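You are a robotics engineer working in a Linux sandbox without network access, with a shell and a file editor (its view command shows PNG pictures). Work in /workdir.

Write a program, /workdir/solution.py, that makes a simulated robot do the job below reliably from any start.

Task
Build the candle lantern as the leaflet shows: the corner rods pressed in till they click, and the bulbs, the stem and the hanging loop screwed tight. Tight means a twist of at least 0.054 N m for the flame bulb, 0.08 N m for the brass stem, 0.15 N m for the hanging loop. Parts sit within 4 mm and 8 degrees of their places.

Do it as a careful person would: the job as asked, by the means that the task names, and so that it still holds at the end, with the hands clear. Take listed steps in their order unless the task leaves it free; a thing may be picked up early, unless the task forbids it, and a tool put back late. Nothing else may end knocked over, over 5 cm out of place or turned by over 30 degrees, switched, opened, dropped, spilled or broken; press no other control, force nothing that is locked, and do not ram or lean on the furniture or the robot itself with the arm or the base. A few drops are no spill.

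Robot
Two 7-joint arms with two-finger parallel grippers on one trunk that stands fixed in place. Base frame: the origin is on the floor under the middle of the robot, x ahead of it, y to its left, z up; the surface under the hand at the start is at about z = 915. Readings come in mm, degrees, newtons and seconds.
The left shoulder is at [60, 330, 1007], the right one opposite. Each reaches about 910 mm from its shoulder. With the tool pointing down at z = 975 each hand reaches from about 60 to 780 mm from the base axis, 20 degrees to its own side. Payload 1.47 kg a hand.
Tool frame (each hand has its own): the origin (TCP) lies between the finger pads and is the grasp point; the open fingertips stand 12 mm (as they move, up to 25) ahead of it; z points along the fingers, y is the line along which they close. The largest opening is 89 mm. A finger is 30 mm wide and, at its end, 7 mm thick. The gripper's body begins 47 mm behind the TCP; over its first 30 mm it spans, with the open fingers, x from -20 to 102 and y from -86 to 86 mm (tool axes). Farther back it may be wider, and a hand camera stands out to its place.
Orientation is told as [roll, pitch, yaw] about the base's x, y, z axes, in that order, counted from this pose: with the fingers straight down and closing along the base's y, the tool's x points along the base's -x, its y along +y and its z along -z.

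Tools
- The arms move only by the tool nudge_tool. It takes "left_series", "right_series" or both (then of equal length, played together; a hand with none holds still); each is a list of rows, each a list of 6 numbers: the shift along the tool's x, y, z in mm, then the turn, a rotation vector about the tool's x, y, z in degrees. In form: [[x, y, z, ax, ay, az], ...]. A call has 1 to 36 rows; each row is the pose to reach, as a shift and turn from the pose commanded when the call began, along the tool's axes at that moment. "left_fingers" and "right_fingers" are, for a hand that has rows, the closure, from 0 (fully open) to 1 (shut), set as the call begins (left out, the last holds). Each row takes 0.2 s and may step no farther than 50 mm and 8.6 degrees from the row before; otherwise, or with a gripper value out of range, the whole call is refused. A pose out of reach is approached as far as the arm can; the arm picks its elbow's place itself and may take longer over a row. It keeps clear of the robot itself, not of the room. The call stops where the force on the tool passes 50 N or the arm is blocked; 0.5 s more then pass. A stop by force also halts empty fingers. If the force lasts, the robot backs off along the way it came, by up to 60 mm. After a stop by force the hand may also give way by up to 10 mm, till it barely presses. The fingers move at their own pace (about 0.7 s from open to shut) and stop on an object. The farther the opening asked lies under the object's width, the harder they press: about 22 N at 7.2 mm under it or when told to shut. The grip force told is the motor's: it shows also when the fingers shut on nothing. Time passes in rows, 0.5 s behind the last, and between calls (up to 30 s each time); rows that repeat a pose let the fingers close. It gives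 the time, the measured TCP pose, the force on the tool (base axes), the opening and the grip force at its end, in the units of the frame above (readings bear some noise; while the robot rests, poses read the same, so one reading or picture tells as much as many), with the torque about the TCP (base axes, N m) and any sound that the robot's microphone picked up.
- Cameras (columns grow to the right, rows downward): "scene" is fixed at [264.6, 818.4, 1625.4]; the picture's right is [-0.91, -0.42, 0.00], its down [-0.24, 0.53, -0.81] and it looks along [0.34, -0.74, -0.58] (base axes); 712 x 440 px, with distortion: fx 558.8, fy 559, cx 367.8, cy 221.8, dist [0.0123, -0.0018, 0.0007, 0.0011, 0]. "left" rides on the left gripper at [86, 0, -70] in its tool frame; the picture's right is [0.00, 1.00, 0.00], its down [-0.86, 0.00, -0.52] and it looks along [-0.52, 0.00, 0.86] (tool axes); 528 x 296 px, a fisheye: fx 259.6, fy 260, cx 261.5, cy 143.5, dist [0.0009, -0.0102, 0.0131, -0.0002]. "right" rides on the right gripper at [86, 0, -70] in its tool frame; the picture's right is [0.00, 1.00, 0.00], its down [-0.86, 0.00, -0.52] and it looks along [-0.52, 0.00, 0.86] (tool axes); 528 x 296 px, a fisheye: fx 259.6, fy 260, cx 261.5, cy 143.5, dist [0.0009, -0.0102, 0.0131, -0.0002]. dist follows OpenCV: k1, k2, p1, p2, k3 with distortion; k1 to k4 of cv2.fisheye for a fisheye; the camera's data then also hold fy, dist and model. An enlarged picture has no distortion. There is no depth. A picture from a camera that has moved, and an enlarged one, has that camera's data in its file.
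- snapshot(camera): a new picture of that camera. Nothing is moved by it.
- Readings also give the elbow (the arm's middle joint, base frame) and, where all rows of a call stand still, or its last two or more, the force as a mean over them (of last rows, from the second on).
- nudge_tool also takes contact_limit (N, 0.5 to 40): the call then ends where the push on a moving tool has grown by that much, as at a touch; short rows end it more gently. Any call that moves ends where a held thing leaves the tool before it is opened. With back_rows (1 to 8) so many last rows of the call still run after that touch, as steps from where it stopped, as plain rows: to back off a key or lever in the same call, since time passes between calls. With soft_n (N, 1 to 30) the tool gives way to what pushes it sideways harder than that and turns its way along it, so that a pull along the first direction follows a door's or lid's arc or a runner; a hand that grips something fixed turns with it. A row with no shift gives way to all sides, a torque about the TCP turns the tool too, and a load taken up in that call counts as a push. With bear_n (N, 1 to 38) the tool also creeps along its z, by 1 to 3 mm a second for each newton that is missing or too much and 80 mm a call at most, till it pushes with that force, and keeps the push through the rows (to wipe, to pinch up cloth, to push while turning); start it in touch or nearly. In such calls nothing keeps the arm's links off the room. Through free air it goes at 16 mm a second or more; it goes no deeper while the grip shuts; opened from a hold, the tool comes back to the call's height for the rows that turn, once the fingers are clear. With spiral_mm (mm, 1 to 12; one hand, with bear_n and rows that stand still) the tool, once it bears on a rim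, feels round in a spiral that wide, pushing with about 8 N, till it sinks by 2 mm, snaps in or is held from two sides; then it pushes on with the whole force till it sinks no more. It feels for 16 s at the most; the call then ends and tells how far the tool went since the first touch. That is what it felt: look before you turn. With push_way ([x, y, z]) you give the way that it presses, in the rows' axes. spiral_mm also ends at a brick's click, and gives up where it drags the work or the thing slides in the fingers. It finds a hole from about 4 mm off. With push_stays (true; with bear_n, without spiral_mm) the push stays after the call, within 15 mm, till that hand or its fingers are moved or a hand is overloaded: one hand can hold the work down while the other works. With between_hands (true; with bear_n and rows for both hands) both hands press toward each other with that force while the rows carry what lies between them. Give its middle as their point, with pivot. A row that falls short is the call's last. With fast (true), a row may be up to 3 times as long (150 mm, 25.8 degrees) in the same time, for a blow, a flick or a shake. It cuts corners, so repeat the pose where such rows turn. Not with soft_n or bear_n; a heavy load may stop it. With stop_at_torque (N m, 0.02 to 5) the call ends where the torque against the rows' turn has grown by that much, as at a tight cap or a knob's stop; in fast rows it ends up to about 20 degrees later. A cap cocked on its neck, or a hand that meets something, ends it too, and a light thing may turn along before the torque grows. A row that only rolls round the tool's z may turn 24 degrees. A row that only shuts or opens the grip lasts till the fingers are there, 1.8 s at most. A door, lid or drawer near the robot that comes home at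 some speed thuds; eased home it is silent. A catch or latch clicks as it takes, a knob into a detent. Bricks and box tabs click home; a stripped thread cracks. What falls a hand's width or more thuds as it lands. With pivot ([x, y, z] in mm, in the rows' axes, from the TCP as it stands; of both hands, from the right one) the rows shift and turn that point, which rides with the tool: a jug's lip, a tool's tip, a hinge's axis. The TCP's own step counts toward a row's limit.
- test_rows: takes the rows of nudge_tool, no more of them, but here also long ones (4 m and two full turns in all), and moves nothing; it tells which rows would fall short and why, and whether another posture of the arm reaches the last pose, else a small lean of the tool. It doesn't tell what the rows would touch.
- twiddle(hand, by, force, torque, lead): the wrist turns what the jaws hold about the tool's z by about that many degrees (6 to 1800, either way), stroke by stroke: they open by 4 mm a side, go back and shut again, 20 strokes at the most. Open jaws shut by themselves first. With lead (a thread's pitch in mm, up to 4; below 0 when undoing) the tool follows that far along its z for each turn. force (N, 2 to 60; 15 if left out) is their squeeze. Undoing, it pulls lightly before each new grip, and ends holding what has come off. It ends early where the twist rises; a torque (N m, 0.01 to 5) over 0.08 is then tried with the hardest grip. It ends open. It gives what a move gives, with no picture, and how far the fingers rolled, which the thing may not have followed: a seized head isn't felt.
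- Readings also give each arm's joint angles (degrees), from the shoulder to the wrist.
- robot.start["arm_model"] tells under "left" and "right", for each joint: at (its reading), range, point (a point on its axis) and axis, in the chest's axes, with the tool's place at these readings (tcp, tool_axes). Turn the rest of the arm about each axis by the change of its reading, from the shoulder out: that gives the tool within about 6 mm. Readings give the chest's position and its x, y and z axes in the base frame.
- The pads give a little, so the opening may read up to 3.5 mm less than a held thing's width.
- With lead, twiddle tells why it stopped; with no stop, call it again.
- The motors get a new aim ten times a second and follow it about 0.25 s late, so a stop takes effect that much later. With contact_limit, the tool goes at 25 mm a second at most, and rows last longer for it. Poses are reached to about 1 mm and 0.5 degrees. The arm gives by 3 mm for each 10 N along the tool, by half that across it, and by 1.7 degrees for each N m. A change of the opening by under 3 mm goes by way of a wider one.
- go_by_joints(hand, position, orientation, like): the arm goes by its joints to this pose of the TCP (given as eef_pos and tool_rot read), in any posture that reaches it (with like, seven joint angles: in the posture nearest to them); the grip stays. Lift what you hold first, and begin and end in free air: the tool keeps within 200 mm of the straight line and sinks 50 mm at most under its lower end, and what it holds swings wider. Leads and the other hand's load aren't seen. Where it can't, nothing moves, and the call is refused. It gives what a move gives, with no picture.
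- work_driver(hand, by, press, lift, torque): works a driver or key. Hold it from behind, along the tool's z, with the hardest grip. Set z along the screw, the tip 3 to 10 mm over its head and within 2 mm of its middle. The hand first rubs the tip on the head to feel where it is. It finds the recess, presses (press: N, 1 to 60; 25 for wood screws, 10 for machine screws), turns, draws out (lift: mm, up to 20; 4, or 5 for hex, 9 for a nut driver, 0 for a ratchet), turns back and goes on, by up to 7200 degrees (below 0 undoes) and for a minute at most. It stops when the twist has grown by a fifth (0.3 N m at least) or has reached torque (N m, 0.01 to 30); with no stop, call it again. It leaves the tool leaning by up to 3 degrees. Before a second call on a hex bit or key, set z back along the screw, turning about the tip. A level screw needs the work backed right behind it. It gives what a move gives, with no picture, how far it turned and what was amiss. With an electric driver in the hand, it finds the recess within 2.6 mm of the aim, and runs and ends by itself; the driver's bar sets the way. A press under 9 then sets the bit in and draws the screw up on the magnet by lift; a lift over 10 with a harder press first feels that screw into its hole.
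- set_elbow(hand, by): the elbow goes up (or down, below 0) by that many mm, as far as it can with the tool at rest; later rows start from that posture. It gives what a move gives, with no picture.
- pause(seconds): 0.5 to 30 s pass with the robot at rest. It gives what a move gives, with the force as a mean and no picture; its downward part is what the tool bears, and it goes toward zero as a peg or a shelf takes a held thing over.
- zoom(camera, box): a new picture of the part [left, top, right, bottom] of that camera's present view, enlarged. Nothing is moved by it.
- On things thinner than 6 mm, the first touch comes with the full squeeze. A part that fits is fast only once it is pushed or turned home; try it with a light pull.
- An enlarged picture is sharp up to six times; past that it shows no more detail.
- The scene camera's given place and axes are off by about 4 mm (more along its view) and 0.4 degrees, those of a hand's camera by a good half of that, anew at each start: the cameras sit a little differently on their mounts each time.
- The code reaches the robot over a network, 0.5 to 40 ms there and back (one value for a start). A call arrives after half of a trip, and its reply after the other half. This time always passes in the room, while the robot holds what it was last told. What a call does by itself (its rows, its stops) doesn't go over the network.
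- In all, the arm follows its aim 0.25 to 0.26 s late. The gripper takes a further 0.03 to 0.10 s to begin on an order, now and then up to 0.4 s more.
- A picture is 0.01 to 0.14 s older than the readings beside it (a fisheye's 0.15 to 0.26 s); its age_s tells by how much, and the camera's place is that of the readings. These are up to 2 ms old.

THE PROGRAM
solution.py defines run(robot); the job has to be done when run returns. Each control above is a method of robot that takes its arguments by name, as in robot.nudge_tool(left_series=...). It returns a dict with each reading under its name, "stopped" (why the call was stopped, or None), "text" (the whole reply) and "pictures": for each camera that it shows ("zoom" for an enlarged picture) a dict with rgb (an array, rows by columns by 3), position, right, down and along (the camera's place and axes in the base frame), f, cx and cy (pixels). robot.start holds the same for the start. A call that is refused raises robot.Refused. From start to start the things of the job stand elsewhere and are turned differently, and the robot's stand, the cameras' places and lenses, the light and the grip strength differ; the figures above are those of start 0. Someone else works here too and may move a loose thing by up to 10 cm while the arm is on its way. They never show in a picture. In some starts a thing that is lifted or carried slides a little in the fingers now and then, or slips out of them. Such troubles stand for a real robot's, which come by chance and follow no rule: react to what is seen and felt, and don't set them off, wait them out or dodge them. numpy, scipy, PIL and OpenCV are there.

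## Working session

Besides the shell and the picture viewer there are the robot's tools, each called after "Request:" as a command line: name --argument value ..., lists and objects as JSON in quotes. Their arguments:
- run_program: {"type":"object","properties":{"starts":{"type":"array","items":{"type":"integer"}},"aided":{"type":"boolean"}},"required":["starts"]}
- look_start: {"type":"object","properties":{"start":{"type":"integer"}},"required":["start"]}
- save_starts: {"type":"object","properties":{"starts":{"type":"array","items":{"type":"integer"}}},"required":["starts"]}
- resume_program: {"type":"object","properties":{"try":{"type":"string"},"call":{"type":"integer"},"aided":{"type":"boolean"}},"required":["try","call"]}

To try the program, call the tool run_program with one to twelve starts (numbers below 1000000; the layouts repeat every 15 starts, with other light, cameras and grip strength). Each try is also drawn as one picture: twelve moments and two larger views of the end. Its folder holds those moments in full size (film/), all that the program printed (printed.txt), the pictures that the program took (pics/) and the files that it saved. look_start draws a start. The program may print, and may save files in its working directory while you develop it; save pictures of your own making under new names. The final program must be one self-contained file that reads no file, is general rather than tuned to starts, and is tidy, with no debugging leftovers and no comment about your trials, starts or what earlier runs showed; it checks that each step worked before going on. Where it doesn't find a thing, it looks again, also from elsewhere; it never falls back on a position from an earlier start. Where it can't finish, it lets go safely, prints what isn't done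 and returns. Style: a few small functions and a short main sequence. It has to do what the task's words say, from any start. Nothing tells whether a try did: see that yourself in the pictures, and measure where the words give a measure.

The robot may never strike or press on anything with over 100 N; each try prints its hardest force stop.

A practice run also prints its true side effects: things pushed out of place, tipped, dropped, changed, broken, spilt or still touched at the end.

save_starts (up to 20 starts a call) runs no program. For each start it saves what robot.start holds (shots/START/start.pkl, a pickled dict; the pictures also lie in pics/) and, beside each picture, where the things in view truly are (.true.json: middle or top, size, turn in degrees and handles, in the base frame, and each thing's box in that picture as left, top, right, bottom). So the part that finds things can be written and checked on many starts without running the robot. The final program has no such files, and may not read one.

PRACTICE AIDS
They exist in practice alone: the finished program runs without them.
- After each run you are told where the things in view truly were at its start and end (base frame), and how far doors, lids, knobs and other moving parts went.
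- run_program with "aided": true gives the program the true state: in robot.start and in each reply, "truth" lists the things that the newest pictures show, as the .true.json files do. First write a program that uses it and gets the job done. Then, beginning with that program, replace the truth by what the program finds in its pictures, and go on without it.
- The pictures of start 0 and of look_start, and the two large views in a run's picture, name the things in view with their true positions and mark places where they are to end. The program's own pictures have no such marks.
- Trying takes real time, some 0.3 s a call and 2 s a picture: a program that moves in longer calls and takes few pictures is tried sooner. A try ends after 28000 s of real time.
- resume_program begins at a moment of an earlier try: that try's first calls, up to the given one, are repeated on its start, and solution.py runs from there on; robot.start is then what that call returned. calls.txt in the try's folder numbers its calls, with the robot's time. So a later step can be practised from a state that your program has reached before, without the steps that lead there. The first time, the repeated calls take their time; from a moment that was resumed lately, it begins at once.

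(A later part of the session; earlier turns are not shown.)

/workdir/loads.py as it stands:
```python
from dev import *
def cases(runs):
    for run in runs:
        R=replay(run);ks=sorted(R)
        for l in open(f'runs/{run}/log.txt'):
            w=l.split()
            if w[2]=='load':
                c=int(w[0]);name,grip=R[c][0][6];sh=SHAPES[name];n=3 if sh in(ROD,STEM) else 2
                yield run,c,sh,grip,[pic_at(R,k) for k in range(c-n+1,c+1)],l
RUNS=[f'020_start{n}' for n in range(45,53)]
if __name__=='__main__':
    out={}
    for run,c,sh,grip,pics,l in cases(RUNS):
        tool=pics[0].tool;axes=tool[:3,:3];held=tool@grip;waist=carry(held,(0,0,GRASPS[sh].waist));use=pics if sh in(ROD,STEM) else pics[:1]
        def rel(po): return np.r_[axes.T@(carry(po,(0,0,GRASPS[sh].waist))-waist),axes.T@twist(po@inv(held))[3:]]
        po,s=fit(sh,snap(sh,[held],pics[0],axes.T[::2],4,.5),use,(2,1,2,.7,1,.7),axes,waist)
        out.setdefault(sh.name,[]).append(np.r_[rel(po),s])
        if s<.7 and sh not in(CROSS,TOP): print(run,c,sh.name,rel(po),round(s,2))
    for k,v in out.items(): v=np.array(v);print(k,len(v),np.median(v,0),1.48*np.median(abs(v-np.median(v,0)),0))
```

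```bash
cd /workdir; cat src/d_room.py src/e_hand.py
```

```text
# ---------------------------------------------------------------- room for the hands

class Thing:
    """A shape at a pose. One with a host moves with it. `screwed` is the angle that it has been turned into its thread."""

    def __init__(self, shape, pose, host=None):
        self.shape, self.host, self.failed_grasps = shape, host, []
        self.pose, self.screwed, self.tight = pose, 0.0, False

    @property
    def pose(self):
        return self.host.pose @ self.seat if self.host else self.seat

    @pose.setter
    def pose(self, pose):
        self.seat = inv(self.host.pose) @ pose if self.host else pose

    def __iter__(self):
        return iter((self.shape, self.pose))

    @property
    def middle(self):
        return carry(self.pose, self.shape.middle)

    @property
    def lying(self):
        return lean(self.pose) > 30

    @property
    def root(self):
        return self.host.root if self.host else self


class Relief:
    """The heights of the things on the table, widened by each of the gaps."""
    CELL, CORNER, SIZE = 2.0, np.array([100.0, -700.0]), (480, 700)
    GAPS = (2, 4, 6, 9, 12, 16, 22, 30)

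    def __init__(self, things):
        heights = np.zeros(self.SIZE, np.float32)
        for shape, pose in things:
            points = carry(pose, shape.cloud)
            np.maximum.at(heights, self.cells(points), points[:, 2])
        self.layers = [cv2.dilate(heights, cv2.getStructuringElement(cv2.MORPH_ELLIPSE, (gap + 1 | 1,) * 2)) + gap for gap in self.GAPS]

    def cells(self, points):
        return tuple(np.clip(((points[:, :2] - self.CORNER) / self.CELL).astype(int), 0, np.subtract(self.SIZE, 1)).T)

    def top(self, point):
        return self.layers[0][self.cells(point[None])][0] - self.GAPS[0]

    def gap(self, points):
        """How far the points keep from all things."""
        cells, clear = self.cells(points), -1
        for gap, layer in zip(self.GAPS, self.layers):
            if (points[:, 2] < layer[cells]).any() or points[:, 2].min() < TABLE + 1:
                break
            clear = gap
        return clear

    def rise(self, points):
        """How far the points have to go up to keep the widest gap, and to pass over any small part that is not known."""
        return max((self.layers[-1][self.cells(points)] - points[:, 2]).max(), TABLE + 78 - points[:, 2].min(), 0)


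def fingertip(opening):
    """How far the fingertips stand ahead of the TCP."""
    return np.interp(opening, (0, 13, 31, 53, 89), (24, 25, 24.5, 22, 12))


@functools.cache
def gripper(opening):
    """The shape of the fingers at an opening, in the tool frame."""
    tip, pad = fingertip(opening), opening / 2
    elbow = [np.interp(opening, (0, 13, 31, 53, 89), values) for values in ((51, 58, 66, 74, 86), (-42, -43, -47, -55, -70))]
    finger = [block((-15.5, pad, tip - 41), (15.5, pad + 7, tip)), block((-8, pad, tip - 41), (8, pad + 13.5, tip - 10)),
              block((-14, pad, tip - 55), (14, pad + 16, tip - 36)), block((-14, elbow[0] - 25, elbow[1] - 25), (14, elbow[0], elbow[1] + 5)),
              *[wire((x, pad + 8, tip - 45), (x, elbow[0] - 8, elbow[1] - 3), 8, GREY) for x in (-7, 7)]]
    return Shape("fingers", [solid.at(spin(z=turn)) for turn in (0, 180) for solid in finger])


class Fingertips:
    """The straight pieces of the open fingertips' outline, as the hand's own camera sees it (tool frame)."""
    ONE = np.array([[(15, 52.63, 3), (15, 52.63, 11)], [(15, 47.5, 12), (15, 51.4, 12)],
                    [(10.6, 44.45, 11.14), (-10.6, 44.45, 11.14)], [(-13.64, 44.45, 8), (-13.64, 44.45, -13)]])
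    LINES, middle, radius = np.concatenate([ONE, ONE * (1, -1, 1)]), np.zeros(3), 30

    @classmethod
    def outline(cls, pose, _eye, count):
        start, end = carry(pose, cls.LINES).transpose(1, 0, 2)
        return np.concatenate(np.linspace(start, end, count // 8)), np.tile(unit(end - start), (count // 8, 1))


HAND_BODY = Shape("hand", [
    block((-25, -52, -80), (25, 52, -47)), block((-38, -52, -160), (38, 52, -75)), block((-58, -18, -122), (-30, 18, -80)),
    block((70, -17, -104), (114, 17, -60)), block((30, -17, -135), (80, 17, -85)), Solid(tube(46, -290, -160), GREY)])
BALL = unit(np.array(list(itertools.product((-1, -0.4, 0.4, 1), (-1, -0.4, 0.4, 1), (-1, -0.4, 0.3)))))


def aimed(point, heading, tilt=0.0):
    """The tool pose at a point, with the camera toward the heading and the fingers tilted that way."""
    return frame(point, (0, 0, heading)) @ spin(x=180) @ spin(y=tilt)


class Arm:
    """Where an arm can go and what room it takes."""
    UPPER, FORE, WRIST, CRANK, FOLDED = 297.6, 351.2, 246.8, 76.0, 140.0

    def __init__(self, shoulder):
        self.shoulder = np.array(shoulder, float)

    def wrist(self, pose):
        behind = pose[:3, 3] - self.WRIST * pose[:3, 2]
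        home = self.shoulder - behind
        return behind + self.CRANK * unit(home - (home @ pose[:3, 2]) * pose[:3, 2])

    def slack(self, pose):
        """How much farther the arm could stretch."""
        return self.UPPER + self.FORE - norm(self.wrist(pose) - self.shoulder)

    def bearings(self, pose):
        """The tool's lean as a rotation vector, and the camera's heading: its azimuth plus the last joint's turn."""
        swing = Rotation.align_vectors(pose[:3, 2], -UP)[0]
        azimuth = bearing(pose[:3, 3] - self.WRIST * pose[:3, 2] - self.shoulder)
        return swing.as_rotvec(degrees=True), azimuth, wrap(bearing(swing.inv().apply(pose[:3, 0])) - azimuth)

    def links(self, pose):
        """Points on the forearm, which bulges sideways at the wrist."""
        wrist = self.wrist(pose)
        span, along = min(norm(wrist - self.shoulder), self.UPPER + self.FORE), unit(wrist - self.shoulder)
        part = (span ** 2 + self.UPPER ** 2 - self.FORE ** 2) / (2 * span)
        elbow = self.shoulder + part * along + np.sqrt(max(self.UPPER ** 2 - part ** 2, 0)) * unit(UP - along[2] * along)
        centres, hinge = np.linspace(wrist, elbow, 9), unit(np.cross(wrist - elbow, pose[:3, 2]))
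        centres = np.concatenate([centres, centres[:4] + 45 * hinge, centres[:4] - 45 * hinge])
        return (centres[:, None] + 48 * BALL).reshape(-1, 3)

    def bulk(self, pose, opening):
        """Points on the fingers, the hand and the arm."""
        return np.concatenate([carry(pose, gripper(round(opening)).skin[::2]), carry(pose, HAND_BODY.skin), self.links(pose)])

    def leaned(self, pose, slack=12.0, pivot=None):
        """The pose, with the fingers leaned outward (about the TCP or a pivot) as far as the arm needs to reach it."""
        pivot = pose[:3, 3] if pivot is None else pivot
        axis = unit(np.cross(pivot - self.shoulder, UP))
        for angle in range(0, 70, 2):
            result = moved(pose, np.r_[0, 0, 0, angle * axis], pivot)
            if self.slack(result) >= slack:
                break
        return result

    def between(self, start, end):
        """Poses along the straight way between two, turning the way that the last joint allows."""
        leans, azimuths, windings = zip(self.bearings(start), self.bearings(end))
        headings = np.add(azimuths, windings)
        turn = abs(headings[1] - headings[0]) + norm(leans[1] - leans[0])
        count = int(max(norm(end[:3, 3] - start[:3, 3]) / 20, turn / 4)) + 2
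        return [frame(point, swing) @ aimed((0, 0, 0), heading) for point, swing, heading
                in zip(np.linspace(start[:3, 3], end[:3, 3], count), np.linspace(*leans, count), np.linspace(*headings, count))]

    def route(self, start, end, relief, bulk):
        """A way from one pose to another: up, across clear of all things, and down. `bulk` gives the points that move."""
        poses = self.between(start, end)
        heights = np.array([pose[2, 3] for pose in poses])
        for number, pose in enumerate(poses):
            while (rise := relief.rise(bulk(self.leaned(shift(z=heights[number] - pose[2, 3]) @ pose)))) > 1 and heights[number] < TABLE + 520:
                heights[number] += min(rise + 1, 25)
        heights = ndimage.maximum_filter1d(heights, 3)
        heights = np.minimum(np.maximum.accumulate(heights), np.maximum.accumulate(heights[::-1])[::-1])
        way = [shift(z=height - pose[2, 3]) @ pose for height, pose in zip(heights, poses)]
        up, down = (np.linspace(a, b, int(abs(a[2, 3] - b[2, 3]) / 20) + 2)[1:-1] for a, b in ((start, way[0]), (way[-1], end)))
        return [self.leaned(pose, min(12.0, self.slack(start), self.slack(end))) for pose in (*up, *way, *down)] + [end]


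def paced(start, poses, stride=45.0, turn=8.0):
    """Evenly spaced poses along a way, near enough to each other for the rows of a call."""
    poses = [start, *poses]
    steps = [twist(inv(a) @ b) for a, b in zip(poses, poses[1:])]
    marks = np.cumsum([0] + [max(norm(step[:3]) / stride, norm(step[3:]) / turn) + 1e-9 for step in steps])
    result = []
    for mark in np.linspace(0, marks[-1], int(marks[-1]) + 2)[1:]:
        number = min(np.searchsorted(marks, mark) - 1, len(steps) - 1)
        part = steps[number] * (mark - marks[number]) / (marks[number + 1] - marks[number])
        result.append(poses[number] @ frame(part[:3], part[3:]))
    return result


# ---------------------------------------------------------------- hands

class Trouble(Exception):
    """A step did not work. `missing` is a thing that has to be looked for."""

    def __init__(self, text, missing=None):
        super().__init__(text)
        self.missing = missing


CAMERA = frame((86, 0, -70)) @ spin(y=-31.15) @ spin(z=90)
LENS_SIZE = np.array([528, 296])


class Hand(Arm):
    """An arm with its gripper and its camera. `load` is the thing it holds, with its pose in the tool frame, and `origin`
    that thing where it was taken. `aim` is where the tool has been told to be, which it reaches with some scatter."""

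    def __init__(self, bench, side):
        super().__init__(np.add(bench.reading["arm_model"][side]["point"][0], bench.reading["chest position"]))
        self.bench, self.side, self.camera = bench, side, CAMERA
        self.aim, self.load, self.origin = self.pose, None, None
        given = bench.reading["pictures"][side]
        self.lens, self.lens_centre = given["f"], np.array([given["cx"], given["cy"]])

    def read(self, name):
        return np.array(self.bench.reading[f"{self.side}_{name}"], float)

    @property
    def pose(self):
        pose = frame(self.read("eef_pos"))
        pose[:3, :3] = Rotation.from_euler("xyz", self.read("tool_rot"), degrees=True).as_matrix() * (-1, 1, -1)
        return pose

    @property
    def opening(self):
        return float(self.read("opening"))

    def act(self, name, **arguments):
        """Uses one of the robot's own controls on this hand."""
        reply = self.bench.call(name, hand=self.side, **arguments)
        self.aim = self.pose
        return reply

    def follow(self, poses, opening=None, **options):
        """Plays the poses as rows; tells why the hand stopped, if it did."""
        if opening is not None:
            options[f"{self.side}_fingers"] = float(np.interp(opening, (0, 12.7, 31.2, 52.7, 89), (1, 0.85, 0.65, 0.4, 0)))
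        for part in np.array_split(np.array(poses), (len(poses) + 35) // 36):
            rows = [twist(inv(self.aim) @ pose).tolist() for pose in part]
            reply = self.bench.call("nudge_tool", **{f"{self.side}_series": rows}, **options)
            miss, yielding = twist(inv(part[-1]) @ self.pose), "bear_n" in options
            stop = reply["stopped"] or ("it fell short" if norm(miss) > 14 and not yielding else None)
            lasting = np.interp(norm(miss[:3]), (1, 2.5), (0.4, 1))
            self.aim = self.pose if stop or yielding else part[-1] @ frame(lasting * miss[:3], 0.6 * miss[3:])
            if stop:
                break
        return stop

    def slide(self, goal, stride=45.0, **options):
        return self.follow(paced(self.aim, [goal], stride), **options)

    def settle(self, goal, tries=3):
        """Corrects the pose till the TCP, or the foot of the held thing, is well at the goal."""
        foot = self.load.pose[:, 3] if self.load else (0, 0, 0, 1)
        for _ in range(tries):
            if norm(((self.pose - goal) @ foot)[:3] * (1, 1, 0.4)) < 0.8 and norm(twist(inv(goal) @ self.pose)[3:]) < 0.6:
                break
            self.slide(goal, 20)

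    def descend(self, goal, force=5.0, stride=5.0):
        """Moves gently toward a pose till it meets something; gives how far above the pose it ends."""
        self.slide(goal, stride, contact_limit=force)
        return self.pose[2, 3] - goal[2, 3]

    def press(self, force, rows, **options):
        """Pushes straight down with a force."""
        self.follow([self.aim] * rows, bear_n=force, push_way=(-self.aim[2, :3]).tolist(), **options)

    def lift(self, height, stride=20.0):
        self.slide(self.leaned(shift(z=height) @ self.aim, 4), stride)

    def grip(self, opening):
        self.follow([self.aim] * 2, opening)

    def travel(self, goal, opening=None):
        """Goes to a pose over all that stands on the table."""
        def bulk(pose):
            held = [carry(pose @ self.load.pose, self.load.shape.cloud)] if self.load else []
            return np.concatenate([self.bulk(pose, max(self.opening, opening or 0)), *held])

        self.bench.clear_for(self)
        stop = self.follow(paced(self.aim, self.route(self.aim, goal, Relief(self.bench.things), bulk)) + [goal] * 2, opening)
        if abs(self.read("joint angles")[2]) > 20:
            self.bench.call("set_elbow", hand=self.side, by=200)
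            self.follow([self.aim] * 2)
        if stop:
            raise Trouble(f"the {self.side} hand was stopped on its way: {stop}")

    def park(self):
        """Goes up and aside, out of the other hand's way."""
        side = np.sign(self.shoulder[1])
        goal = aimed(self.shoulder + (230, 150 * side, 250), 30 * side)
        if norm(goal[:3, 3] - self.pose[:3, 3]) > 20:
            self.bench.at_work = self
            self.travel(goal)

    def look(self, point, radius):
        """An enlarged picture of a ball round a point."""
        x, y, z = carry(inv(self.pose @ CAMERA), point)
        middle = self.lens_centre + self.lens * np.arctan2(np.hypot(x, y), z) * unit(np.array([x, y]))
        middle, half = np.clip(middle, 25, LENS_SIZE - 25), self.lens * np.arctan(radius / norm([x, y, z]))
        box = np.clip([middle - half, middle + half], 0, LENS_SIZE).astype(int)
        data = self.bench.call("zoom", camera=self.side, box=box.ravel().tolist())["pictures"]["zoom"]
        return Picture(data, self.pose @ self.camera, [(gripper(round(self.opening)), self.pose)])

    def view(self, point, radius, winding, tilt, distance):
        """Brings the camera of the empty hand to a distance from a point, or as near as there is room, and takes a picture."""
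        point, relief = np.array(point, float), Relief(self.bench.things)
        heading = bearing(point - self.shoulder) + winding
        for distance in range(distance, distance + 300, 20):
            camera = carry(aimed((0, 0, 0), heading, tilt) @ CAMERA, (0, 0, distance))
            goal = self.leaned(aimed(point - camera, heading, tilt), pivot=point)
            if not relief.rise(self.bulk(goal, 89)):
                break
        self.travel(goal, 89)
        return self.look(point, radius)


class Bench:
    """The robot and what is known of the table: fixtures, loose parts and the lantern as far as it is built."""

    def __init__(self, robot):
        self.robot, self.reading, self.clicks, self.surveys = robot, dict(robot.start), 0, 0
        self.fixtures, self.loose, self.lantern = [], [], []
        self.hands, self.at_work = [Hand(self, "left"), Hand(self, "right")], None

    @property
    def things(self):
        return self.fixtures + self.loose + self.lantern

    def besides(self, *things):
        return [thing for thing in self.things if thing not in things]

    def stock(self, shape):
        return [thing for thing in self.loose if thing.shape is shape]

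    def built(self, shape):
        return [thing for thing in self.lantern if thing.shape is shape]

    def nearest(self, point):
        return min(self.hands, key=lambda hand: norm(hand.shoulder - point))

    def call(self, name, **arguments):
        try:
            reply = getattr(self.robot, name)(**arguments)
        except self.robot.Refused as refusal:
            raise Trouble(f"the robot refused {name}: {refusal}") from refusal
        self.reading.update(reply)
        self.clicks += bool(re.search("heard:.*(snap|click)", reply["text"]))
        trace(self, name, arguments, reply)  #DBG
        return reply

    def clear_for(self, hand):
        """Makes the room over the table free for one hand."""
        if self.at_work is not hand:
            self.hands[hand is self.hands[0]].park()
            self.at_work = hand
```

```bash
cd /workdir; cat src/f_find.py
```

```text
# ---------------------------------------------------------------- finding things

AREA = np.array([(270.0, 860.0), (-450.0, 600.0)])
SURVEY = {"left": ((410, 50, 125), (690, 50, 125), (690, 360, 125), (410, 360, 100), (450, 230, 0), (720, 300, 0), (410, 360, -100), (690, 360, -125)),
          "right": ((410, -260, -100), (690, -260, -125), (690, 50, -125), (410, 50, -125), (450, -170, 0), (730, -240, 0), (410, -260, 100), (690, -260, 125))}
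SMALL_PARTS = [SPACER, *[SLEEVE] * 4, *[BULB] * 4, ROSETTE, LOOP]
LYING = {SLEEVE: 90, BULB: 96, SPACER: 90, ROD: 90, STEM: 90}


def survey(bench):
    """Pictures of the whole table, each place from several sides and from above, and each time from a little elsewhere."""
    turn = (0, -22, 18)[bench.surveys % 3]
    bench.surveys += 1
    return [hand.view((x, y, TABLE + 10), 220, winding + turn, 0 if winding else 30, 440 if winding else 400)
            for hand in bench.hands for x, y, winding in SURVEY[hand.side]]


def resting(shape, tilt):
    """The shape tipped by an angle, at rest on the plane z = 0 with its middle over the origin."""
    pose = spin(y=tilt) @ shift(z=-shape.middle[2])
    return shift(z=-carry(pose, shape.cloud)[:, 2].min()) @ pose if tilt else np.eye(4)


def stances(shape, tilt, step, within=180):
    """The shape at rest in a tilt, turned about the vertical in steps that move its rim by about two of `step`."""
    period = min(360 if tilt else shape.period, 2 * within)
    count = max(1, int(period * np.radians(shape.radius) / (2.2 * step)))
    return [spin(z=period * (k / count - 0.5)) @ resting(shape, tilt) for k in range(count)]


def confirm(shape, pose, pictures, others, freedom=ON_TABLE):
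    """The pose that the pictures agree on, and how well they show the shape there."""
    probes = carry(pose, shape.skin[::8])
    views = [picture for picture in pictures if picture.shows(probes, others).mean() > 0.5]
    if not views:
        return pose, 0.0
    pose = fit(shape, pose, views, freedom, others=others, spans=(6, 4, 2.5, 1.5))[0]
    shares = sorted(fit(shape, pose, [view], (2, 2, 0, 0, 0, 2), others=others, spans=(3, 2, 1.2))[1] for view in views)
    return pose, 0.5 * shares[-1] + 0.5 * sum(shares) / (len(shares) + 0.2)


def find_large(shape, pictures, others, area=AREA, step=6.0, within=180):
    """The one thing of a large shape, or None."""
    found = scan(shape, stances(shape, 0, step, within), pictures, area, step, others)
    found = [(score, *confirm(shape, pose, pictures, others)) for score, pose in found[:3] if score > 0.7 * found[0][0]]
    score, pose, share = max(found, key=lambda item: item[0] + item[2], default=(0, None, 0))
    log("large", shape.name, round(score, 2), round(share, 2), pose)  #DBG
    return Thing(shape, pose) if score + share > 0.7 else None


def sightings(shape, tilt, pictures, others, area, count):
    """The best places for a shape at rest in one tilt, clear of the other things: (merit, thing)."""
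    relief, result = Relief(others), []
    found = scan(shape, stances(shape, tilt, 2.5), pictures, area, 2.5, others)
    for score, pose in [item for item in found if relief.top(carry(item[1], shape.middle)) < TABLE + 12][:count]:
        pose, share = confirm(shape, pose, pictures, others, (10, 10, 4 * (tilt > 0), 0, 0, 10))
        result.append((score + share - 0.1 * (tilt > 0), Thing(shape, pose)))
    return result


def inspect(bench, thing, others):
    """Looks at a doubtful or lying thing from two sides and from close by; tells whether it is there."""
    shape, hand = thing.shape, bench.nearest(thing.middle)
    pictures = [hand.view(thing.middle, shape.radius + 25, winding, 0, 200) for winding in (55, -55)]
    floor = carry(thing.pose, shape.cloud)[:, 2].min() - TABLE
    guesses = [shift(z=height - floor) @ thing.pose for height in (range(0, 25, 4) if thing.lying else [0])]
    freedom = (3, 3, 3, 2, 2, 3) if thing.lying else (3, 3, 0, 0, 0, 3)
    pose, share = max((fit(shape, pin_down(shape, guess, pictures[0], 14, others)[0], pictures, freedom, others=others) for guess in guesses),
                      key=lambda item: item[1])
    log("inspect", shape.name, pose, round(share, 2), show=(pictures[1], [(shape, pose)]))  #DBG
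    thing.pose = pose
    return share > 0.55 and carry(pose, shape.cloud)[:, 2].min() < max(Relief(others).top(thing.middle), TABLE) + 12


def choose(seen, wanted, accept):
    """The best of the sightings that are accepted: no two in one place, and of each shape at most as many as `wanted` lists."""
    chosen, wanted = [], list(wanted)
    for merit, thing in sorted(seen, key=lambda item: -item[0]):
        if thing.shape in wanted and all(norm(thing.middle - other.middle) > 20 for other in chosen) and accept(merit, thing):
            wanted.remove(thing.shape)
            chosen.append(thing)
    return chosen


def find_small(bench, wanted, pictures, others, area=AREA):
    """Loose parts on the table, standing or lying."""
    seen = [item for shape in set(wanted) for item in sightings(shape, 0, pictures, others, area, wanted.count(shape) + 4)]
    sure = choose(seen, wanted, lambda merit, _: merit > 1.2)
    for shape in set(wanted) & set(LYING):
        if missing := wanted.count(shape) - sum(thing.shape is shape for thing in sure):
            seen += sightings(shape, LYING[shape], pictures, others, area, missing + 5)
    log("small", [(thing.shape.name, round(merit, 2), *thing.middle[:2].round(), round(lean(thing.pose))) for merit, thing in sorted(seen, key=lambda item: -item[0]) if merit > 0.7][:14])  #DBG
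    return choose(seen, wanted, lambda merit, thing: (merit > 1.2 and not thing.lying) or (merit > 0.7 and inspect(bench, thing, others)))


def search(bench, thing):
    """Finds a thing that is not where it was, first round that place and then on the whole table; tells whether it did."""
    def find(pictures, area):
        if thing.shape in (BASE, CROSS, TOP):
            return find_large(thing.shape, pictures, others, area)
        return next(iter(find_small(bench, [thing.shape], pictures, others, area)), None)

    place, others = np.r_[thing.middle[:2], TABLE + 10], [other for other in bench.besides(thing) if other.root is not thing]
    near = [bench.nearest(place).view(place, 140 + thing.shape.radius, winding, 0, 380) for winding in (110, 0, -110)]
    found = find(near, place[:2, None] + (-130, 130)) or find(survey(bench), AREA)
    if found:
        alike = [found.pose @ spin(z=turn) for turn in range(0, 360, thing.shape.period or 360)]
        thing.pose = max(alike, key=lambda pose: pose[:3, 0] @ thing.pose[:3, 0])
    return bool(found)


def supply(bench, shape):
    """The loose parts of a shape; where none is known, the table is searched for one."""
    if not bench.stock(shape):
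        bench.loose += find_small(bench, [shape], survey(bench), bench.things)
    if not bench.stock(shape):
        raise Trouble(f"no {shape.name} was found")
    return bench.stock(shape)


def calibrate(hand):
    """Measures, on the open fingertips, how the hand's camera sits on its mount."""
    for winding in (None, 60, -60):
        if winding:
            hand.view(hand.shoulder * (0, 0.4, 0) + (450, 0, TABLE), 100, winding, 0, 400)
        tool, picture = hand.pose, hand.look(hand.pose[:3, 3], 70)
        picture.blockers = []
        seen = snap(Fingertips, [tool], picture, tool[:3, :3].T, 7.7, 0.7)
        seen, share = fit(Fingertips, seen, [picture], (3, 3, 3, 0.1, 0.1, 0.1), tool[:3, :3], tool[:3, 3], spans=(1.6, 1, 0.7, 0.5))
        log("mount", hand.side, twist(inv(tool) @ seen), round(share, 2))  #DBG
        if share > 0.8:
            hand.camera = inv(seen) @ picture.pose
            return
    raise Trouble(f"the {hand.side} camera could not be calibrated")


def find_large_things(bench, pictures):
    """Finds the leaflet, the racks and the large parts."""
    wide = [hand.view((830, 130, TABLE + 90), 420, winding, -15, 520) for hand, winding in zip(bench.hands[::-1], (-140, 140))]
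    found = [find_large(LEAFLET, wide, [], ((680, 940), (-150, 450)), 8, 30)]
    for shape, within in ((BASE, 180), (FULL_RACK, 40), (CROSS, 180), (TOP, 180), (BULB_RACK, 40)):
        found.append(find_large(shape, pictures, [thing for thing in found if thing], within=within))
    if None in found[:5]:
        raise Trouble("the leaflet, the rod rack and the large parts were not all found")
    leaflet, base, rack, cross, top, bulb_rack = found
    fence = Thing(FENCE, shift(0, max(cross.middle[1], top.middle[1]) + 170, TABLE))
    bench.fixtures = [leaflet, Thing(LEAFLET_STAND, leaflet.pose), fence, Thing(ROD_RACK, rack.pose), *[bulb_rack] * bool(bulb_rack)]
    bench.loose = [base, cross, top, *[Thing(shape, rack.pose @ hole) for shape, hole in zip([ROD] * 4 + [STEM], ROD_HOLES)]]


def take_stock(bench):
    """Calibrates both cameras and finds everything on the table."""
    for hand in bench.hands:
        calibrate(hand)
    pictures = survey(bench)
    find_large_things(bench, pictures)
    bench.loose += find_small(bench, SMALL_PARTS, pictures, bench.things)
```

```bash
cd /workdir; cat src/i_steps.py
```

```text
# ---------------------------------------------------------------- screwing

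@dataclass
class Thread:
    """How far a part sinks and turns till it is tight, the twist that it needs and gets (N m), the height of the TCP on it,
    and how far beside the thread it rests on a rim."""
    sink: float
    angle: float
    needs: float
    gets: float
    height: float
    rim: float


def come_over(bench, thing, height, opening):
    """Brings an upright hand round a part of the lantern, its TCP at a height on the part's axis. Gives the hand."""
    def goal():
        point = carry(thing.pose, (0, 0, height))
        azimuth = bearing(point - hand.shoulder)
        return aimed(point, azimuth + (wrap(bearing(thing.pose[:3, 0]) - azimuth - 10, 180) + 10 if thing.shape is LOOP else 0))

    point = carry(thing.pose, (0, 0, height + 25))
    hand = max(bench.hands, key=lambda hand: min(hand.slack(aimed(point, 0)), 30) + 5 * (hand is bench.at_work))
    clear = thing.shape.high[2] - height + fingertip(opening) + 5
    hand.travel(hand.leaned(shift(z=clear + 10) @ goal(), 4), opening)
    locate_host(hand, thing.host, thing.seat[:3, 3], [hand.look(thing.middle, 0.85 * thing.host.shape.radius)])
    hand.settle(hand.leaned(shift(z=clear) @ goal(), 4))
    if hand.descend(goal()) > 4:
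        raise Trouble(f"the fingers met something beside the {thing.shape.name}")
    hand.settle(goal())
    return hand


def twiddle(hand, thread):
    """Screws a round part in; gives the angle turned, and whether it ended tight."""
    turned = 0.0
    for _ in range(4):
        text = hand.act("twiddle", by=thread.angle + 200, force=15, torque=thread.gets, lead=min(360 * thread.sink / thread.angle, 4))["text"]
        turned += sum(abs(float(angle)) for angle in re.findall(r"fingers rolled: (-?[\d.]+)", text))
        slipped = re.search(r"slip, at about ([\d.]+)", text)
        if "stopped:" in text:
            return turned, "rose to the torque" in text or bool(slipped and float(slipped[1]) > 1.2 * thread.needs)
    return turned, False


def cinch(hand, torque):
    """Turns on in steps, as far as the wrist can, till the twist is reached as the mean of some readings; tells whether it was."""
    for _ in range(30):
        held = np.mean([hand.bench.call("pause", seconds=0.5)[f"{hand.side}_moment"][2] for _ in range(8)])
        log("  twist", round(held, 3), hand.pose, hand.opening, hand.read("ft_force"))  #DBG
        if held > torque or hand.bearings(hand.pose)[2] < -120:
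            break
        hand.slide(hand.aim @ spin(z=np.clip((torque - held) / 0.005, 4, 20)))
    return held > torque


def wind(hand, thread):
    """Screws a flat part in by half turns, the fingers opening wide between them; gives the angle turned, and whether it ended tight."""
    def roll(angle, step, **options):
        return hand.follow([hand.aim @ spin(z=part) for part in np.linspace(0, angle, int(abs(angle) / step) + 2)[1:]], **options)

    start, turned, tight = hand.aim[:3, 3], 0.0, False
    for _ in range(18):
        hand.grip(0)
        if hand.opening < 3:
            break
        winding = hand.bearings(hand.pose)[2]
        stop = roll(winding + 80, 5.5, stop_at_torque=0.1)
        log("stroke", stop and stop[:60], round(turned), hand.pose, hand.read("ft_force"), hand.read("moment"))  #DBG
        tight = bool(stop) and cinch(hand, thread.gets)
        turned += winding - hand.bearings(hand.pose)[2]
        if tight:
            break
        hand.grip(50)
        roll(-180, 20)
        hand.settle(aimed(start - UP * thread.sink * turned / thread.angle, bearing(hand.pose[:3, 0])))
    hand.grip(50)
    return turned, tight


def fallen(bench, thing):
    """Counts a part of the lantern as loose again, and gives the trouble to raise."""
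    bench.lantern.remove(thing)
    bench.loose.append(Thing(thing.shape, thing.pose))
    return Trouble(f"the {thing.shape.name} fell off the lantern", bench.loose[-1])


def tighten(bench, thing, thread):
    """Screws a part that stands in its thread tight. One that jams early is screwed out again."""
    hand = come_over(bench, thing, thread.height, 50 if thing.shape is LOOP else GRASPS[thing.shape].width + 16)
    turned, tight = (wind if thing.shape is LOOP else twiddle)(hand, thread)
    thing.screwed += turned
    thing.seat = thing.seat @ spin(z=-turned)
    log("tight", thing.shape.name, tight, thing.screwed)  #DBG
    if not tight:
        raise Trouble(f"the {thing.shape.name} did not come tight") if thing.screwed else fallen(bench, thing)
    if thing.screwed < 0.5 * thread.angle:
        if thing.shape is not LOOP:
            hand.act("twiddle", by=-thing.screwed - 30, force=15, torque=2 * thread.gets, lead=-360 * thread.sink / thread.angle)
            thing.screwed = 0.0
        raise Trouble(f"the {thing.shape.name} jammed in its thread")
    thing.seat, thing.tight = thing.seat @ shift(z=-thread.sink), True
    hand.lift(55)


# ---------------------------------------------------------------- the steps

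@dataclass
class Step:
    """A step of the leaflet: the part, what it goes on, its seats there, how deep it goes in, and its thread if it has one."""
    shape: Shape
    host: Shape
    seats: list
    entry: float
    thread: Thread = None


def raised(places, height):
    return [place @ shift(z=height) for place in places]


CANDLE_STEPS = [Step(SPACER, BASE, [shift(z=9)], 62), Step(CROSS, BASE, [shift(z=31)], 40), Step(SLEEVE, CROSS, raised(SOCKETS, 15), 45),
                Step(BULB, CROSS, raised(SOCKETS, 55.2), 5, Thread(6, 880, 0.054, 0.1, 40, 6.7))]
CAGE_STEPS = [Step(ROD, BASE, raised(CORNERS, 14.7), 16), Step(STEM, BASE, [shift(z=63.8)], 7, Thread(3.8, 1450, 0.08, 0.12, 147, 5.3)),
              Step(TOP, BASE, [shift(z=165.8)], 38)]
CROWN_STEPS = [Step(ROSETTE, BASE, [shift(z=226)], 18), Step(LOOP, BASE, [shift(z=237.6)], 5.1, Thread(4, 1550, 0.15, 0.21, 46, 7))]


def free_sites(bench, thing, cost, gap, step):
    """The thing's pose, as it stands or lies, at the places where it keeps a gap from all others: cheapest first, turned in steps."""
    relief, cloud = Relief(bench.besides(thing)), carry(thing.pose, thing.shape.cloud)
    layer = relief.layers[Relief.GAPS.index(gap)]
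    here = np.r_[thing.middle[:2], cloud[:, 2].min()]
    within = 180 if thing.lying else thing.shape.period / 2
    turns = [spin(z=angle) @ shift(*-here) for angle in sorted(np.arange(-within, within, step), key=abs) or [0]]
    places = [np.array([x, y, TABLE]) for x, y in itertools.product(range(350, 640, 5), range(-250, 400, 5))]
    for place in sorted(places, key=lambda place: cost(place) + 0.1 * norm(place - here)):
        for turn in turns:
            points = carry(shift(*place) @ turn, cloud[::3])
            if points[:, 0].min() > 310 and layer[relief.cells(points)].max() < TABLE:
                yield shift(*place) @ turn @ thing.pose
    raise Trouble(f"there is no free place for the {thing.shape.name}")


def spans(bench, place):
    """How far a place is from the left and from the right shoulder."""
    return [norm((place - hand.shoulder)[:2]) for hand in bench.hands]


def place_base(bench):
    """Sets the base where an upright hand can reach the top of the finished lantern."""
    def cost(place):
        left, right = spans(bench, place)
        return 3 * max(min(left, right) - 520, 0) + max(right - 560, 0) + 0.5 * max(left - 560, 0)

    base = bench.stock(BASE)[0]
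    if min(spans(bench, base.pose[:3, 3])) > 530:
        move(bench, base, next(free_sites(bench, base, cost, 12, 9)))
    base.pose = frame((*base.pose[:2, 3], TABLE), bearing(base.pose[:3, 0]) * UP)
    bench.loose.remove(base)
    bench.lantern.append(base)


def relocate(bench, thing, merit, least, enough):
    """Moves a part to a place near the shoulders and away from the lantern, if one has more than the least merit."""
    def cost(place):
        return 3 * max(240 - norm(place - bench.lantern[0].middle), 0) + max(min(spans(bench, place)) - 480, 0)

    best, sites = None, []
    for site in free_sites(bench, thing, cost, 30, 45):
        if all(norm(twist(inv(site) @ other)) > 40 for other in sites):
            sites.append(site)
            if (gain := min(merit(site), plan(bench, [thing], [site], 45)[0])) > least + 2:
                least, best = gain, site
            if least > max(enough, 20) or len(sites) == 16:
                break
    if best is not None:
        move(bench, thing, best)


def make_way(bench, thing):
    """Moves the loose neighbours away that keep the fingers from a part."""
    def merit(*ignored):
        return plan(bench, [thing], [thing.pose], 45, obstacles=bench.besides(thing, *ignored))[0]

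    cloud = carry(shift(z=3) @ thing.pose, thing.shape.cloud)
    gaps = {other: Relief([other]).gap(cloud) for other in bench.loose if other is not thing and other.shape not in (ROD, STEM)}
    neighbours = sorted((other for other in gaps if gaps[other] < 30), key=gaps.get)
    for other in neighbours:
        if merit() < 12 < merit(*neighbours):
            relocate(bench, other, lambda site: 30, 0, 20)


def make_handy(bench, thing, step, obstacles, enough):
    """Moves a part to a better place where the way from its place to its seat has not enough merit among the obstacles."""
    def merit(pose):
        return plan(bench, [Thing(thing.shape, pose)], seats, step.entry + 8, host, obstacles)[0]

    host = bench.built(step.host)[0]
    seats = [host.pose @ seat for seat in free_seats(bench, step)]
    log("room", thing.shape.name, round(merit(thing.pose), 1), norm(thing.middle - host.middle))  #DBG
    if (now := merit(thing.pose)) < enough:
        relocate(bench, thing, merit, now, enough)


def make_room(bench):
    """Moves the parts that go on last, if the cage would keep the hands from them."""
    cage = [Thing(step.shape, bench.lantern[0].pose @ seat) for step in CAGE_STEPS for seat in step.seats]
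    for step in CROWN_STEPS:
        for thing in bench.stock(step.shape):
            make_handy(bench, thing, step, bench.fixtures + bench.lantern + cage, 26.5)


def click_home(hand, clicks):
    """Presses a rod till it has been heard to click; tells whether it has."""
    for force in (12, 15, 18):
        if hand.bench.clicks == clicks:
            hand.press(force, 6, soft_n=2)
    return hand.bench.clicks > clicks


def seat_load(hand, step, host, seats):
    """Puts the held part on one of the seats, looking anew and from another height where it does not go in; gives that seat."""
    clicks = hand.bench.clicks
    for pecks, hover in zip(PECKS, (55, 35, 75) if step.shape is STEM else (22, 40, 30)):
        goal, seat = line_up(hand, host, seats, step.entry, hover)
        if step.thread:
            goal = gauge(hand, goal, step.entry, step.thread.rim)
        if insert(hand, goal, step.entry, pecks) and (step.shape is not ROD or click_home(hand, clicks)):
            return seat
        hand.lift(step.entry + 8)
    raise Trouble(f"the {step.shape.name} did not go into its place")


def seen_in_place(bench, thing):
    """Whether a part is seen on its seat, from where the hand is or else from two other sides."""
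    hand, others, radius = bench.at_work, bench.besides(thing), thing.shape.radius + 30
    for winding in (None, 70, -70):
        picture = hand.look(thing.middle, radius) if winding is None else hand.view(thing.middle, radius, winding, 0, 200)
        pose = snap(thing.shape, [thing.pose], picture, np.eye(3)[:2], 3, 1, others)
        pose, share = fit(thing.shape, pose, [picture], (2, 2, 2, 2, 2, 3), others=others)
        log("check", thing.shape.name, twist(inv(thing.pose) @ pose), round(share, 2), show=(picture, [(thing.shape, pose)], others))  #DBG
        if share > 0.6:
            return True
    return False


def free_seats(bench, step):
    return [seat for seat in step.seats if all(norm((seat - thing.seat)[:2, 3]) > 10 for thing in bench.built(step.shape))]


def add_part(bench, step):
    """Puts one part of a step on a free seat; gives it as built in."""
    host, seats, parts = bench.built(step.host)[0], free_seats(bench, step), supply(bench, step.shape)
    for thing in [thing for thing in parts if thing.lying or len(parts) == 1]:
        make_way(bench, thing)
        make_handy(bench, thing, step, bench.besides(thing), 19 if thing.lying else 0)
    hand = take(bench, supply(bench, step.shape), [host.pose @ seat for seat in seats], step.entry + 8, host)
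    seat = seat_load(hand, step, host, seats)
    turn = bearing((inv(host.pose @ seat) @ hand.pose @ hand.load.pose)[:3, 0]) if step.shape is LOOP else 0
    thing = Thing(step.shape, host.pose @ seat @ spin(z=turn), host)
    bench.lantern.append(thing)
    let_go(hand)
    if not seen_in_place(bench, thing):
        if search(bench, Thing(thing.shape, thing.pose)):
            raise fallen(bench, thing)
        print(f"The {thing.shape.name} was felt to go into its place, but could not be seen there.")
    return thing


def advance(bench, step):
    """Adds one part of a step and screws it tight if it has a thread. After a trouble it goes on with the part that is not tight."""
    unscrewed = [thing for thing in bench.built(step.shape) if step.thread and not thing.tight]
    thing = unscrewed[0] if unscrewed else add_part(bench, step)
    if step.thread:
        tighten(bench, thing, step.thread)


def to_do(bench, steps):
    """The steps that are not done, each as often as it has parts left."""
    done = [thing.shape for step in steps for thing in bench.built(step.shape) if thing.tight or not step.thread]
    return [step for step in steps for _ in step.seats[done.count(step.shape):]]


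def square_cross(bench):
    """Turns the cross, which has some play on its post, back to the middle of that play."""
    base, cross = bench.lantern[0], bench.built(CROSS)[0]
    for _ in range(3):
        hand = bench.at_work
        picture = hand.view(cross.middle, 100, 0, 0, 260)
        for host in (base, cross):
            locate_host(hand, host, host.shape.high * UP, [picture])
        skew = bearing(cross.seat[:3, 0])
        log("skew", round(skew, 1))  #DBG
        if abs(skew) < 2:
            return
        hand = come_over(bench, min(bench.built(BULB), key=lambda bulb: min(spans(bench, bulb.middle))), 40, 40)
        hand.grip(GRASPS[BULB].width - 4)
        hand.settle(moved(hand.pose, np.array([0, 0, 0, 0, 0, -skew]), cross.middle))
        hand.grip(40)
        hand.lift(55)


def empty_hands(bench):
    """Puts back what a hand still holds, counts what it lost as lying where it was taken, and draws the hand up."""
    for hand in bench.hands:
        if hand.load and holds(hand):
            set_down(hand, hand.origin.pose)
        elif hand.load:
            bench.loose.append(hand.origin)
            hand.load = None
        elif hand.read("grip_force") > 5:
            hand.grip(hand.opening + 16)
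    if bench.at_work and bench.at_work.pose[2, 3] < TABLE + 320:
        bench.at_work.lift(50)


def persist(bench, action, *arguments):
    """Does something; after any trouble it frees the hands, looks for what is missing and tries again."""
    trouble = None
    for _ in range(8):
        try:
            if trouble:
                print(f"Trying again: {trouble}.")
                empty_hands(bench)
                if trouble.missing and not search(bench, trouble.missing) and trouble.missing.shape in SMALL_PARTS:
                    bench.loose.remove(trouble.missing)
            return action(bench, *arguments)
        except Trouble as latest:
            log("TROUBLE", latest)  #DBG
            trouble = latest
    raise trouble


def carry_out(bench, steps):
    while left := to_do(bench, steps):
        persist(bench, advance, left[0])


def retire(bench):
    """Lets go safely and takes both hands away."""
    empty_hands(bench)
    for hand in sorted(bench.hands, key=lambda hand: hand is not bench.at_work):
        hand.park()


def run(robot):
    bench = Bench(robot)
    try:
        persist(bench, take_stock)
        persist(bench, place_base)
        persist(bench, make_room)
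        carry_out(bench, CANDLE_STEPS)
        persist(bench, square_cross)
        for step in CROWN_STEPS:
            persist(bench, supply, step.shape)
        persist(bench, make_room)
        carry_out(bench, CAGE_STEPS + CROWN_STEPS)
        print("The lantern is built.")
    except Trouble as trouble:
        left = [step.shape.name for step in to_do(bench, CANDLE_STEPS + CAGE_STEPS + CROWN_STEPS)]
        print(f"Gave up: {trouble}. Not done: {', '.join(left)}.")
    try:
        persist(bench, retire)
    except Trouble as trouble:
        print(f"The hands are not clear: {trouble}.")
```

```bash
cd /workdir; cat ml.py lt.py build.py; diff src/c_vision.py /tmp/c_vision0.py
```

```text
import dev
from dev import *
import types
from multiprocessing import Pool
dev.log=lambda *a,**k:None
def cases(prefix):
    for run in sorted(os.listdir('runs')):
        if not run.startswith(prefix): continue
        R=replay(run);fresh=False
        for l in open(f'runs/{run}/log.txt'):
            w=l.split()
            if w[2]=='took': fresh=True
            if w[2]=='load' and fresh:
                fresh=False;c=int(w[0]);name,grip=R[c][0][6];n=3 if name in('rod','stem') else 2
                yield run,c,name,grip,{k:R[k] for k in range(c-n+1,c+1)}
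def one(case):
    run,c,name,grip,R=case;sh=SHAPES[name];pics=[pic_at(R,k) for k in sorted(R)];use=pics if sh in(ROD,STEM) else pics[:1]
    tool=pics[0].tool;held=tool@grip;waist=carry(held,(0,0,GRASPS[sh].waist));y=tool[:3,1];x=unit(np.cross(y,held[:3,2]))
    t=true_near(pics[0].z[5],name,carry(held,sh.middle));terr=np.array(t['centre'])-carry(held,sh.middle) if t else np.full(3,np.nan)
    out=[]
    for prior in (held,shift(z=6.5)@held,moved(held,np.r_[0,0,0,-7*y+(sh is BULB)*8*x],waist)):
        h=types.SimpleNamespace(pose=tool,load=Thing(sh,inv(tool)@prior),camera=inv(tool)@pics[0].pose)
        measure_load(h,use);d=(tool@h.load.pose-held)[:3,3];out.append([d@x,d@y,d[2]])
    view=np.degrees(np.arccos(unit(pics[0].eye-carry(held,sh.middle))@held[:3,2]))
    return name,run[-3:],c,round(view),np.array([terr@x,terr@y,terr[2]]),np.array(out)
if __name__=='__main__':
    names=sys.argv[2:]
    C=[c for c in cases(sys.argv[1]) if not names or c[2] in names]
    with Pool(2) as p: O=p.map(one,C,1)
    pickle.dump(O,open('ml.pkl','wb'))
    for name in dict.fromkeys(o[0] for o in O):
        V=np.array([o[5] for o in O if o[0]==name]);T=np.array([o[4] for o in O if o[0]==name])
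        print(name,len(V),'truth',np.nanmedian(T,0),np.nanstd(T,0),'plain',np.median(V[:,0],0),V[:,0].std(0),'slid-plain',np.sqrt(((V[:,1]-V[:,0])**2).mean(0)),'swung-plain',np.sqrt(((V[:,2]-V[:,0])**2).mean(0)))
        for o in O:
            if o[0]==name and (abs(o[5][0]).max()>1.8 or abs(o[5][1:,:2]-o[5][0,:2]).max()>1.5 or abs(o[5][1:,2]).max()>3): print('   ',*o[1:5],*o[5].round(1))
from tune import *
import ml
C=[]
for run,c,name,grip,R in ml.cases('027'):
    if name!='loop': continue
    p=pic_at(R,min(R));held=p.tool@grip
    if run.endswith('114'): held=shift(z=-5.2)@held
    ax=held[:3,2];ac=unit(np.cross(p.tool[:3,1],ax));axes=np.c_[ac,np.cross(ax,ac),ax]
    C.append(dict(pose=held,pics=[p],freedom=(1,.3,.02,.5,.05,.5),axes=axes,tag=run))
if __name__=='__main__':
    ims=[]
    for c in C:
        po,s=fit(LOOP,c['pose'],c['pics'],c['freedom'],c['axes']);print(c['tag'],c['axes'].T@(po-c['pose'])[:3,3],s)
        p=c['pics'][0];im=overlay(p,[(LOOP,po)],1.6,260);u=(p.project(carry(po,LOOP.middle))*1.6).astype(int);ims.append(im[max(u[1]-330,0):u[1]+370,u[0]-150:u[0]+150])
    sheet(ims[:5],cols=5)
import glob,sys,re
final=len(sys.argv)>1 and sys.argv[1]=='final'
s=''.join(open(f).read() for f in sorted(glob.glob('/workdir/src/*.py')))
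if final: s=''.join(l for l in s.splitlines(True) if '#DBG' not in l)
else:
    s=s.replace('inv, norm = ',"import sys;sys.path.insert(0,'/workdir')\nfrom dbg import log,trace,os\ninv, norm = ",1)
    if len(sys.argv)>1: s+=open(sys.argv[1]).read()
open('/workdir/solution.py','w').write(s)
184,186c184,186
< def fit(shape, pose, pictures, freedom, axes=np.eye(3), pivot=None, others=(), spans=(2.5, 1.6, 1.0, 0.7, 0.5), swell=0.0):
<     """Lays the shape's edges onto the pictures' edges. `freedom` is how far the pose may be off along and about the axes,
<     and `swell` by what share the shape may seem larger or smaller. Gives the pose and the share of the edges that are confirmed."""
---
> def fit(shape, pose, pictures, freedom, axes=np.eye(3), pivot=None, others=(), spans=(2.5, 1.6, 1.0, 0.7, 0.5)):
>     """Lays the shape's edges onto the pictures' edges. `freedom` is how far the pose may be off along and about the axes.
>     Gives the pose and the share of the shape's edges that the pictures confirm."""
195c195
<             rows.append(np.c_[np.c_[slope, np.radians(np.cross(points - pivot, slope))] @ basis, swell * ((points - pivot) * slope).sum(1)])
---
>             rows.append(np.c_[slope, np.radians(np.cross(points - pivot, slope))] @ basis)
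202c202
<         change, scatter = np.zeros(7), np.maximum(0.3 * span / grains, 0.5)
---
>         change, scatter = np.zeros(6), np.maximum(0.3 * span / grains, 0.5)
205,206c205,206
<             change = np.linalg.solve(rows.T * trust @ rows + np.eye(7), rows.T * trust @ misses - np.r_[state, 0])
<         state += change[:6]
---
>             change = np.linalg.solve(rows.T * trust @ rows + np.eye(6), rows.T * trust @ misses - state)
>         state += change
```

```bash
cd /workdir; cat tune.py | head -60; python3 lt.py
```

```text
from loads import *
from scipy.optimize import minimize
def score(sh,po,pics,others=()):
    t=[]
    for p in pics:
        P,n,m,st=match(sh,po,p,.8,others)
        if len(P): t.append(softstep(st-2,3)*np.exp(-(m*p.grain(P.mean(0))/.3)**2))
    return np.concatenate(t).mean()
def tune(make,v,C,rounds=3,step=.6,log=True):
    # C: list of dict(pose,pics,freedom,axes,others)
    def ev(v,keep=False):
        sh=make(*v);s=[]
        for c in C:
            po,_=fit(sh,c['pose'],c['pics'],c['freedom'],c['axes'],others=c.get('others',()),spans=(1.0,.6))
            s.append(score(sh,po,c['pics'],c.get('others',())))
            if keep:c['pose']=po
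        return np.mean(s)
    v=np.array(v,float);ev(v,True);best=ev(v,True);print(v,best)
    for r in range(rounds):
        for i in range(len(v)):
            e=np.eye(len(v))[i]*step;a,b=ev(v-e),ev(v+e)
            d=np.clip((b-a)/(2*(2*best-a-b)),-1.5,1.5) if 2*best>a+b else np.sign(b-a)
            s=ev(v+d*e)
            if s>best: v=v+d*e;best=ev(v,True)
        print(v,round(best,3),flush=True);step*=.6
    return v
def held_cases(shape,sh,freedom,skip=()):
    C=[]
    for run,c,s,grip,pics,l in cases(RUNS):
        if s is not shape or (run[-2:],c) in skip: continue
        tool=pics[0].tool;axes=tool[:3,:3];held=tool@grip;use=pics[::2] if s in(ROD,STEM) else pics[:1]
        waist=carry(held,(0,0,GRASPS[s].waist))
        H=[fit(sh,snap(sh,[moved(shift(*(k*held[:3,2]))@held,np.r_[0,0,0,a*axes[:,1]],waist) for a in(-1,0,1)],use[0],axes.T[::2],4,.5),use,freedom,axes,waist) for k in(0,-6,-12)]
        po,share=max(H,key=lambda h:h[1]);C.append(dict(pose=po,pics=use,freedom=freedom,axes=axes,tag=(run[-2:],c),held=held,share=share))
    return C
def crop(p,pt,r,items,s):
    u=p.project(pt);im=overlay(p,items,s*p.grain(pt),900);sc=s*p.grain(pt);c=(u*sc).astype(int);K=int(r*s)
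    return np.pad(im,((K,K),(K,K),(0,0)))[max(c[1],0):c[1]+2*K,max(c[0],0):c[0]+2*K]
def logged(kind,name):
    for run in RUNS:
        R=None
        for l in open(f'runs/{run}/log.txt'):
            m=re.match(r'(\d+) \d+s '+kind+' '+name+r' <([-\d.]+),([-\d.]+),([-\d.]+) y([-\d.]+) l([\d.]+)>',l)
            if m:
                R=R or replay(run);c=int(m[1]);x,y,z,yaw,ln=map(float,m.groups()[1:])
                yield run,c,R,frame((x,y,915+z),(0,0,yaw)),ln
def table_cases(shape,sh):
    C=[]
    for run,c,R,po,ln in logged('locate',shape.name):
        p=pic_at(R,c);others=[(SHAPES[n],q) for n,q in p.z[7] if n in SHAPES and 15<norm(q[:3,3]-po[:3,3])<200]
        if ln>30: po=po@spin(y=ln);fr=(3,3,2,1,1,2)
        else: po[2,3]=915;fr=(3,3,.1,0,0,3)
        po,s=fit(sh,pin_down(sh,po,p,6,others)[0],[p],fr,others=others)
        if s>.55:C.append(dict(pose=po,pics=[p],freedom=fr,axes=np.eye(3),others=others,tag=(run[-2:],c),share=s))
    return C
def pinned(shape,sh,roll=.5,least=.7):
    C=[c for c in held_cases(shape,sh,(3,.3,3,roll,.1,.3)) if c['share']>least]
    for c in C:
        a=(c['axes'].T@twist(c['pose']@inv(c['held']))[3:])[1];c['pose']=moved(c['pose'],np.r_[0,0,0,-a*c['axes'][:,1]],carry(c['pose'],(0,0,GRASPS[shape].waist)));c['freedom']=(3,.3,3,roll,.02,.3)
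    return C
027_start105 [ 0.01  0.18 -0.  ] 0.6316978
027_start107 [0.4  0.14 0.  ] 0.7465909
027_start108 [-0.58  0.07 -0.  ] 0.699225
027_start111 [-0.24 -0.06 -0.  ] 0.8087908
027_start113 [-0.11 -0.09 -0.  ] 0.75582516
027_start114 [ 0.29 -0.07 -0.  ] 0.7916207
027_start115 [-0.51 -0.03 -0.  ] 0.7342576
027_start118 [ 0.08  0.04 -0.  ] 0.8590122
```

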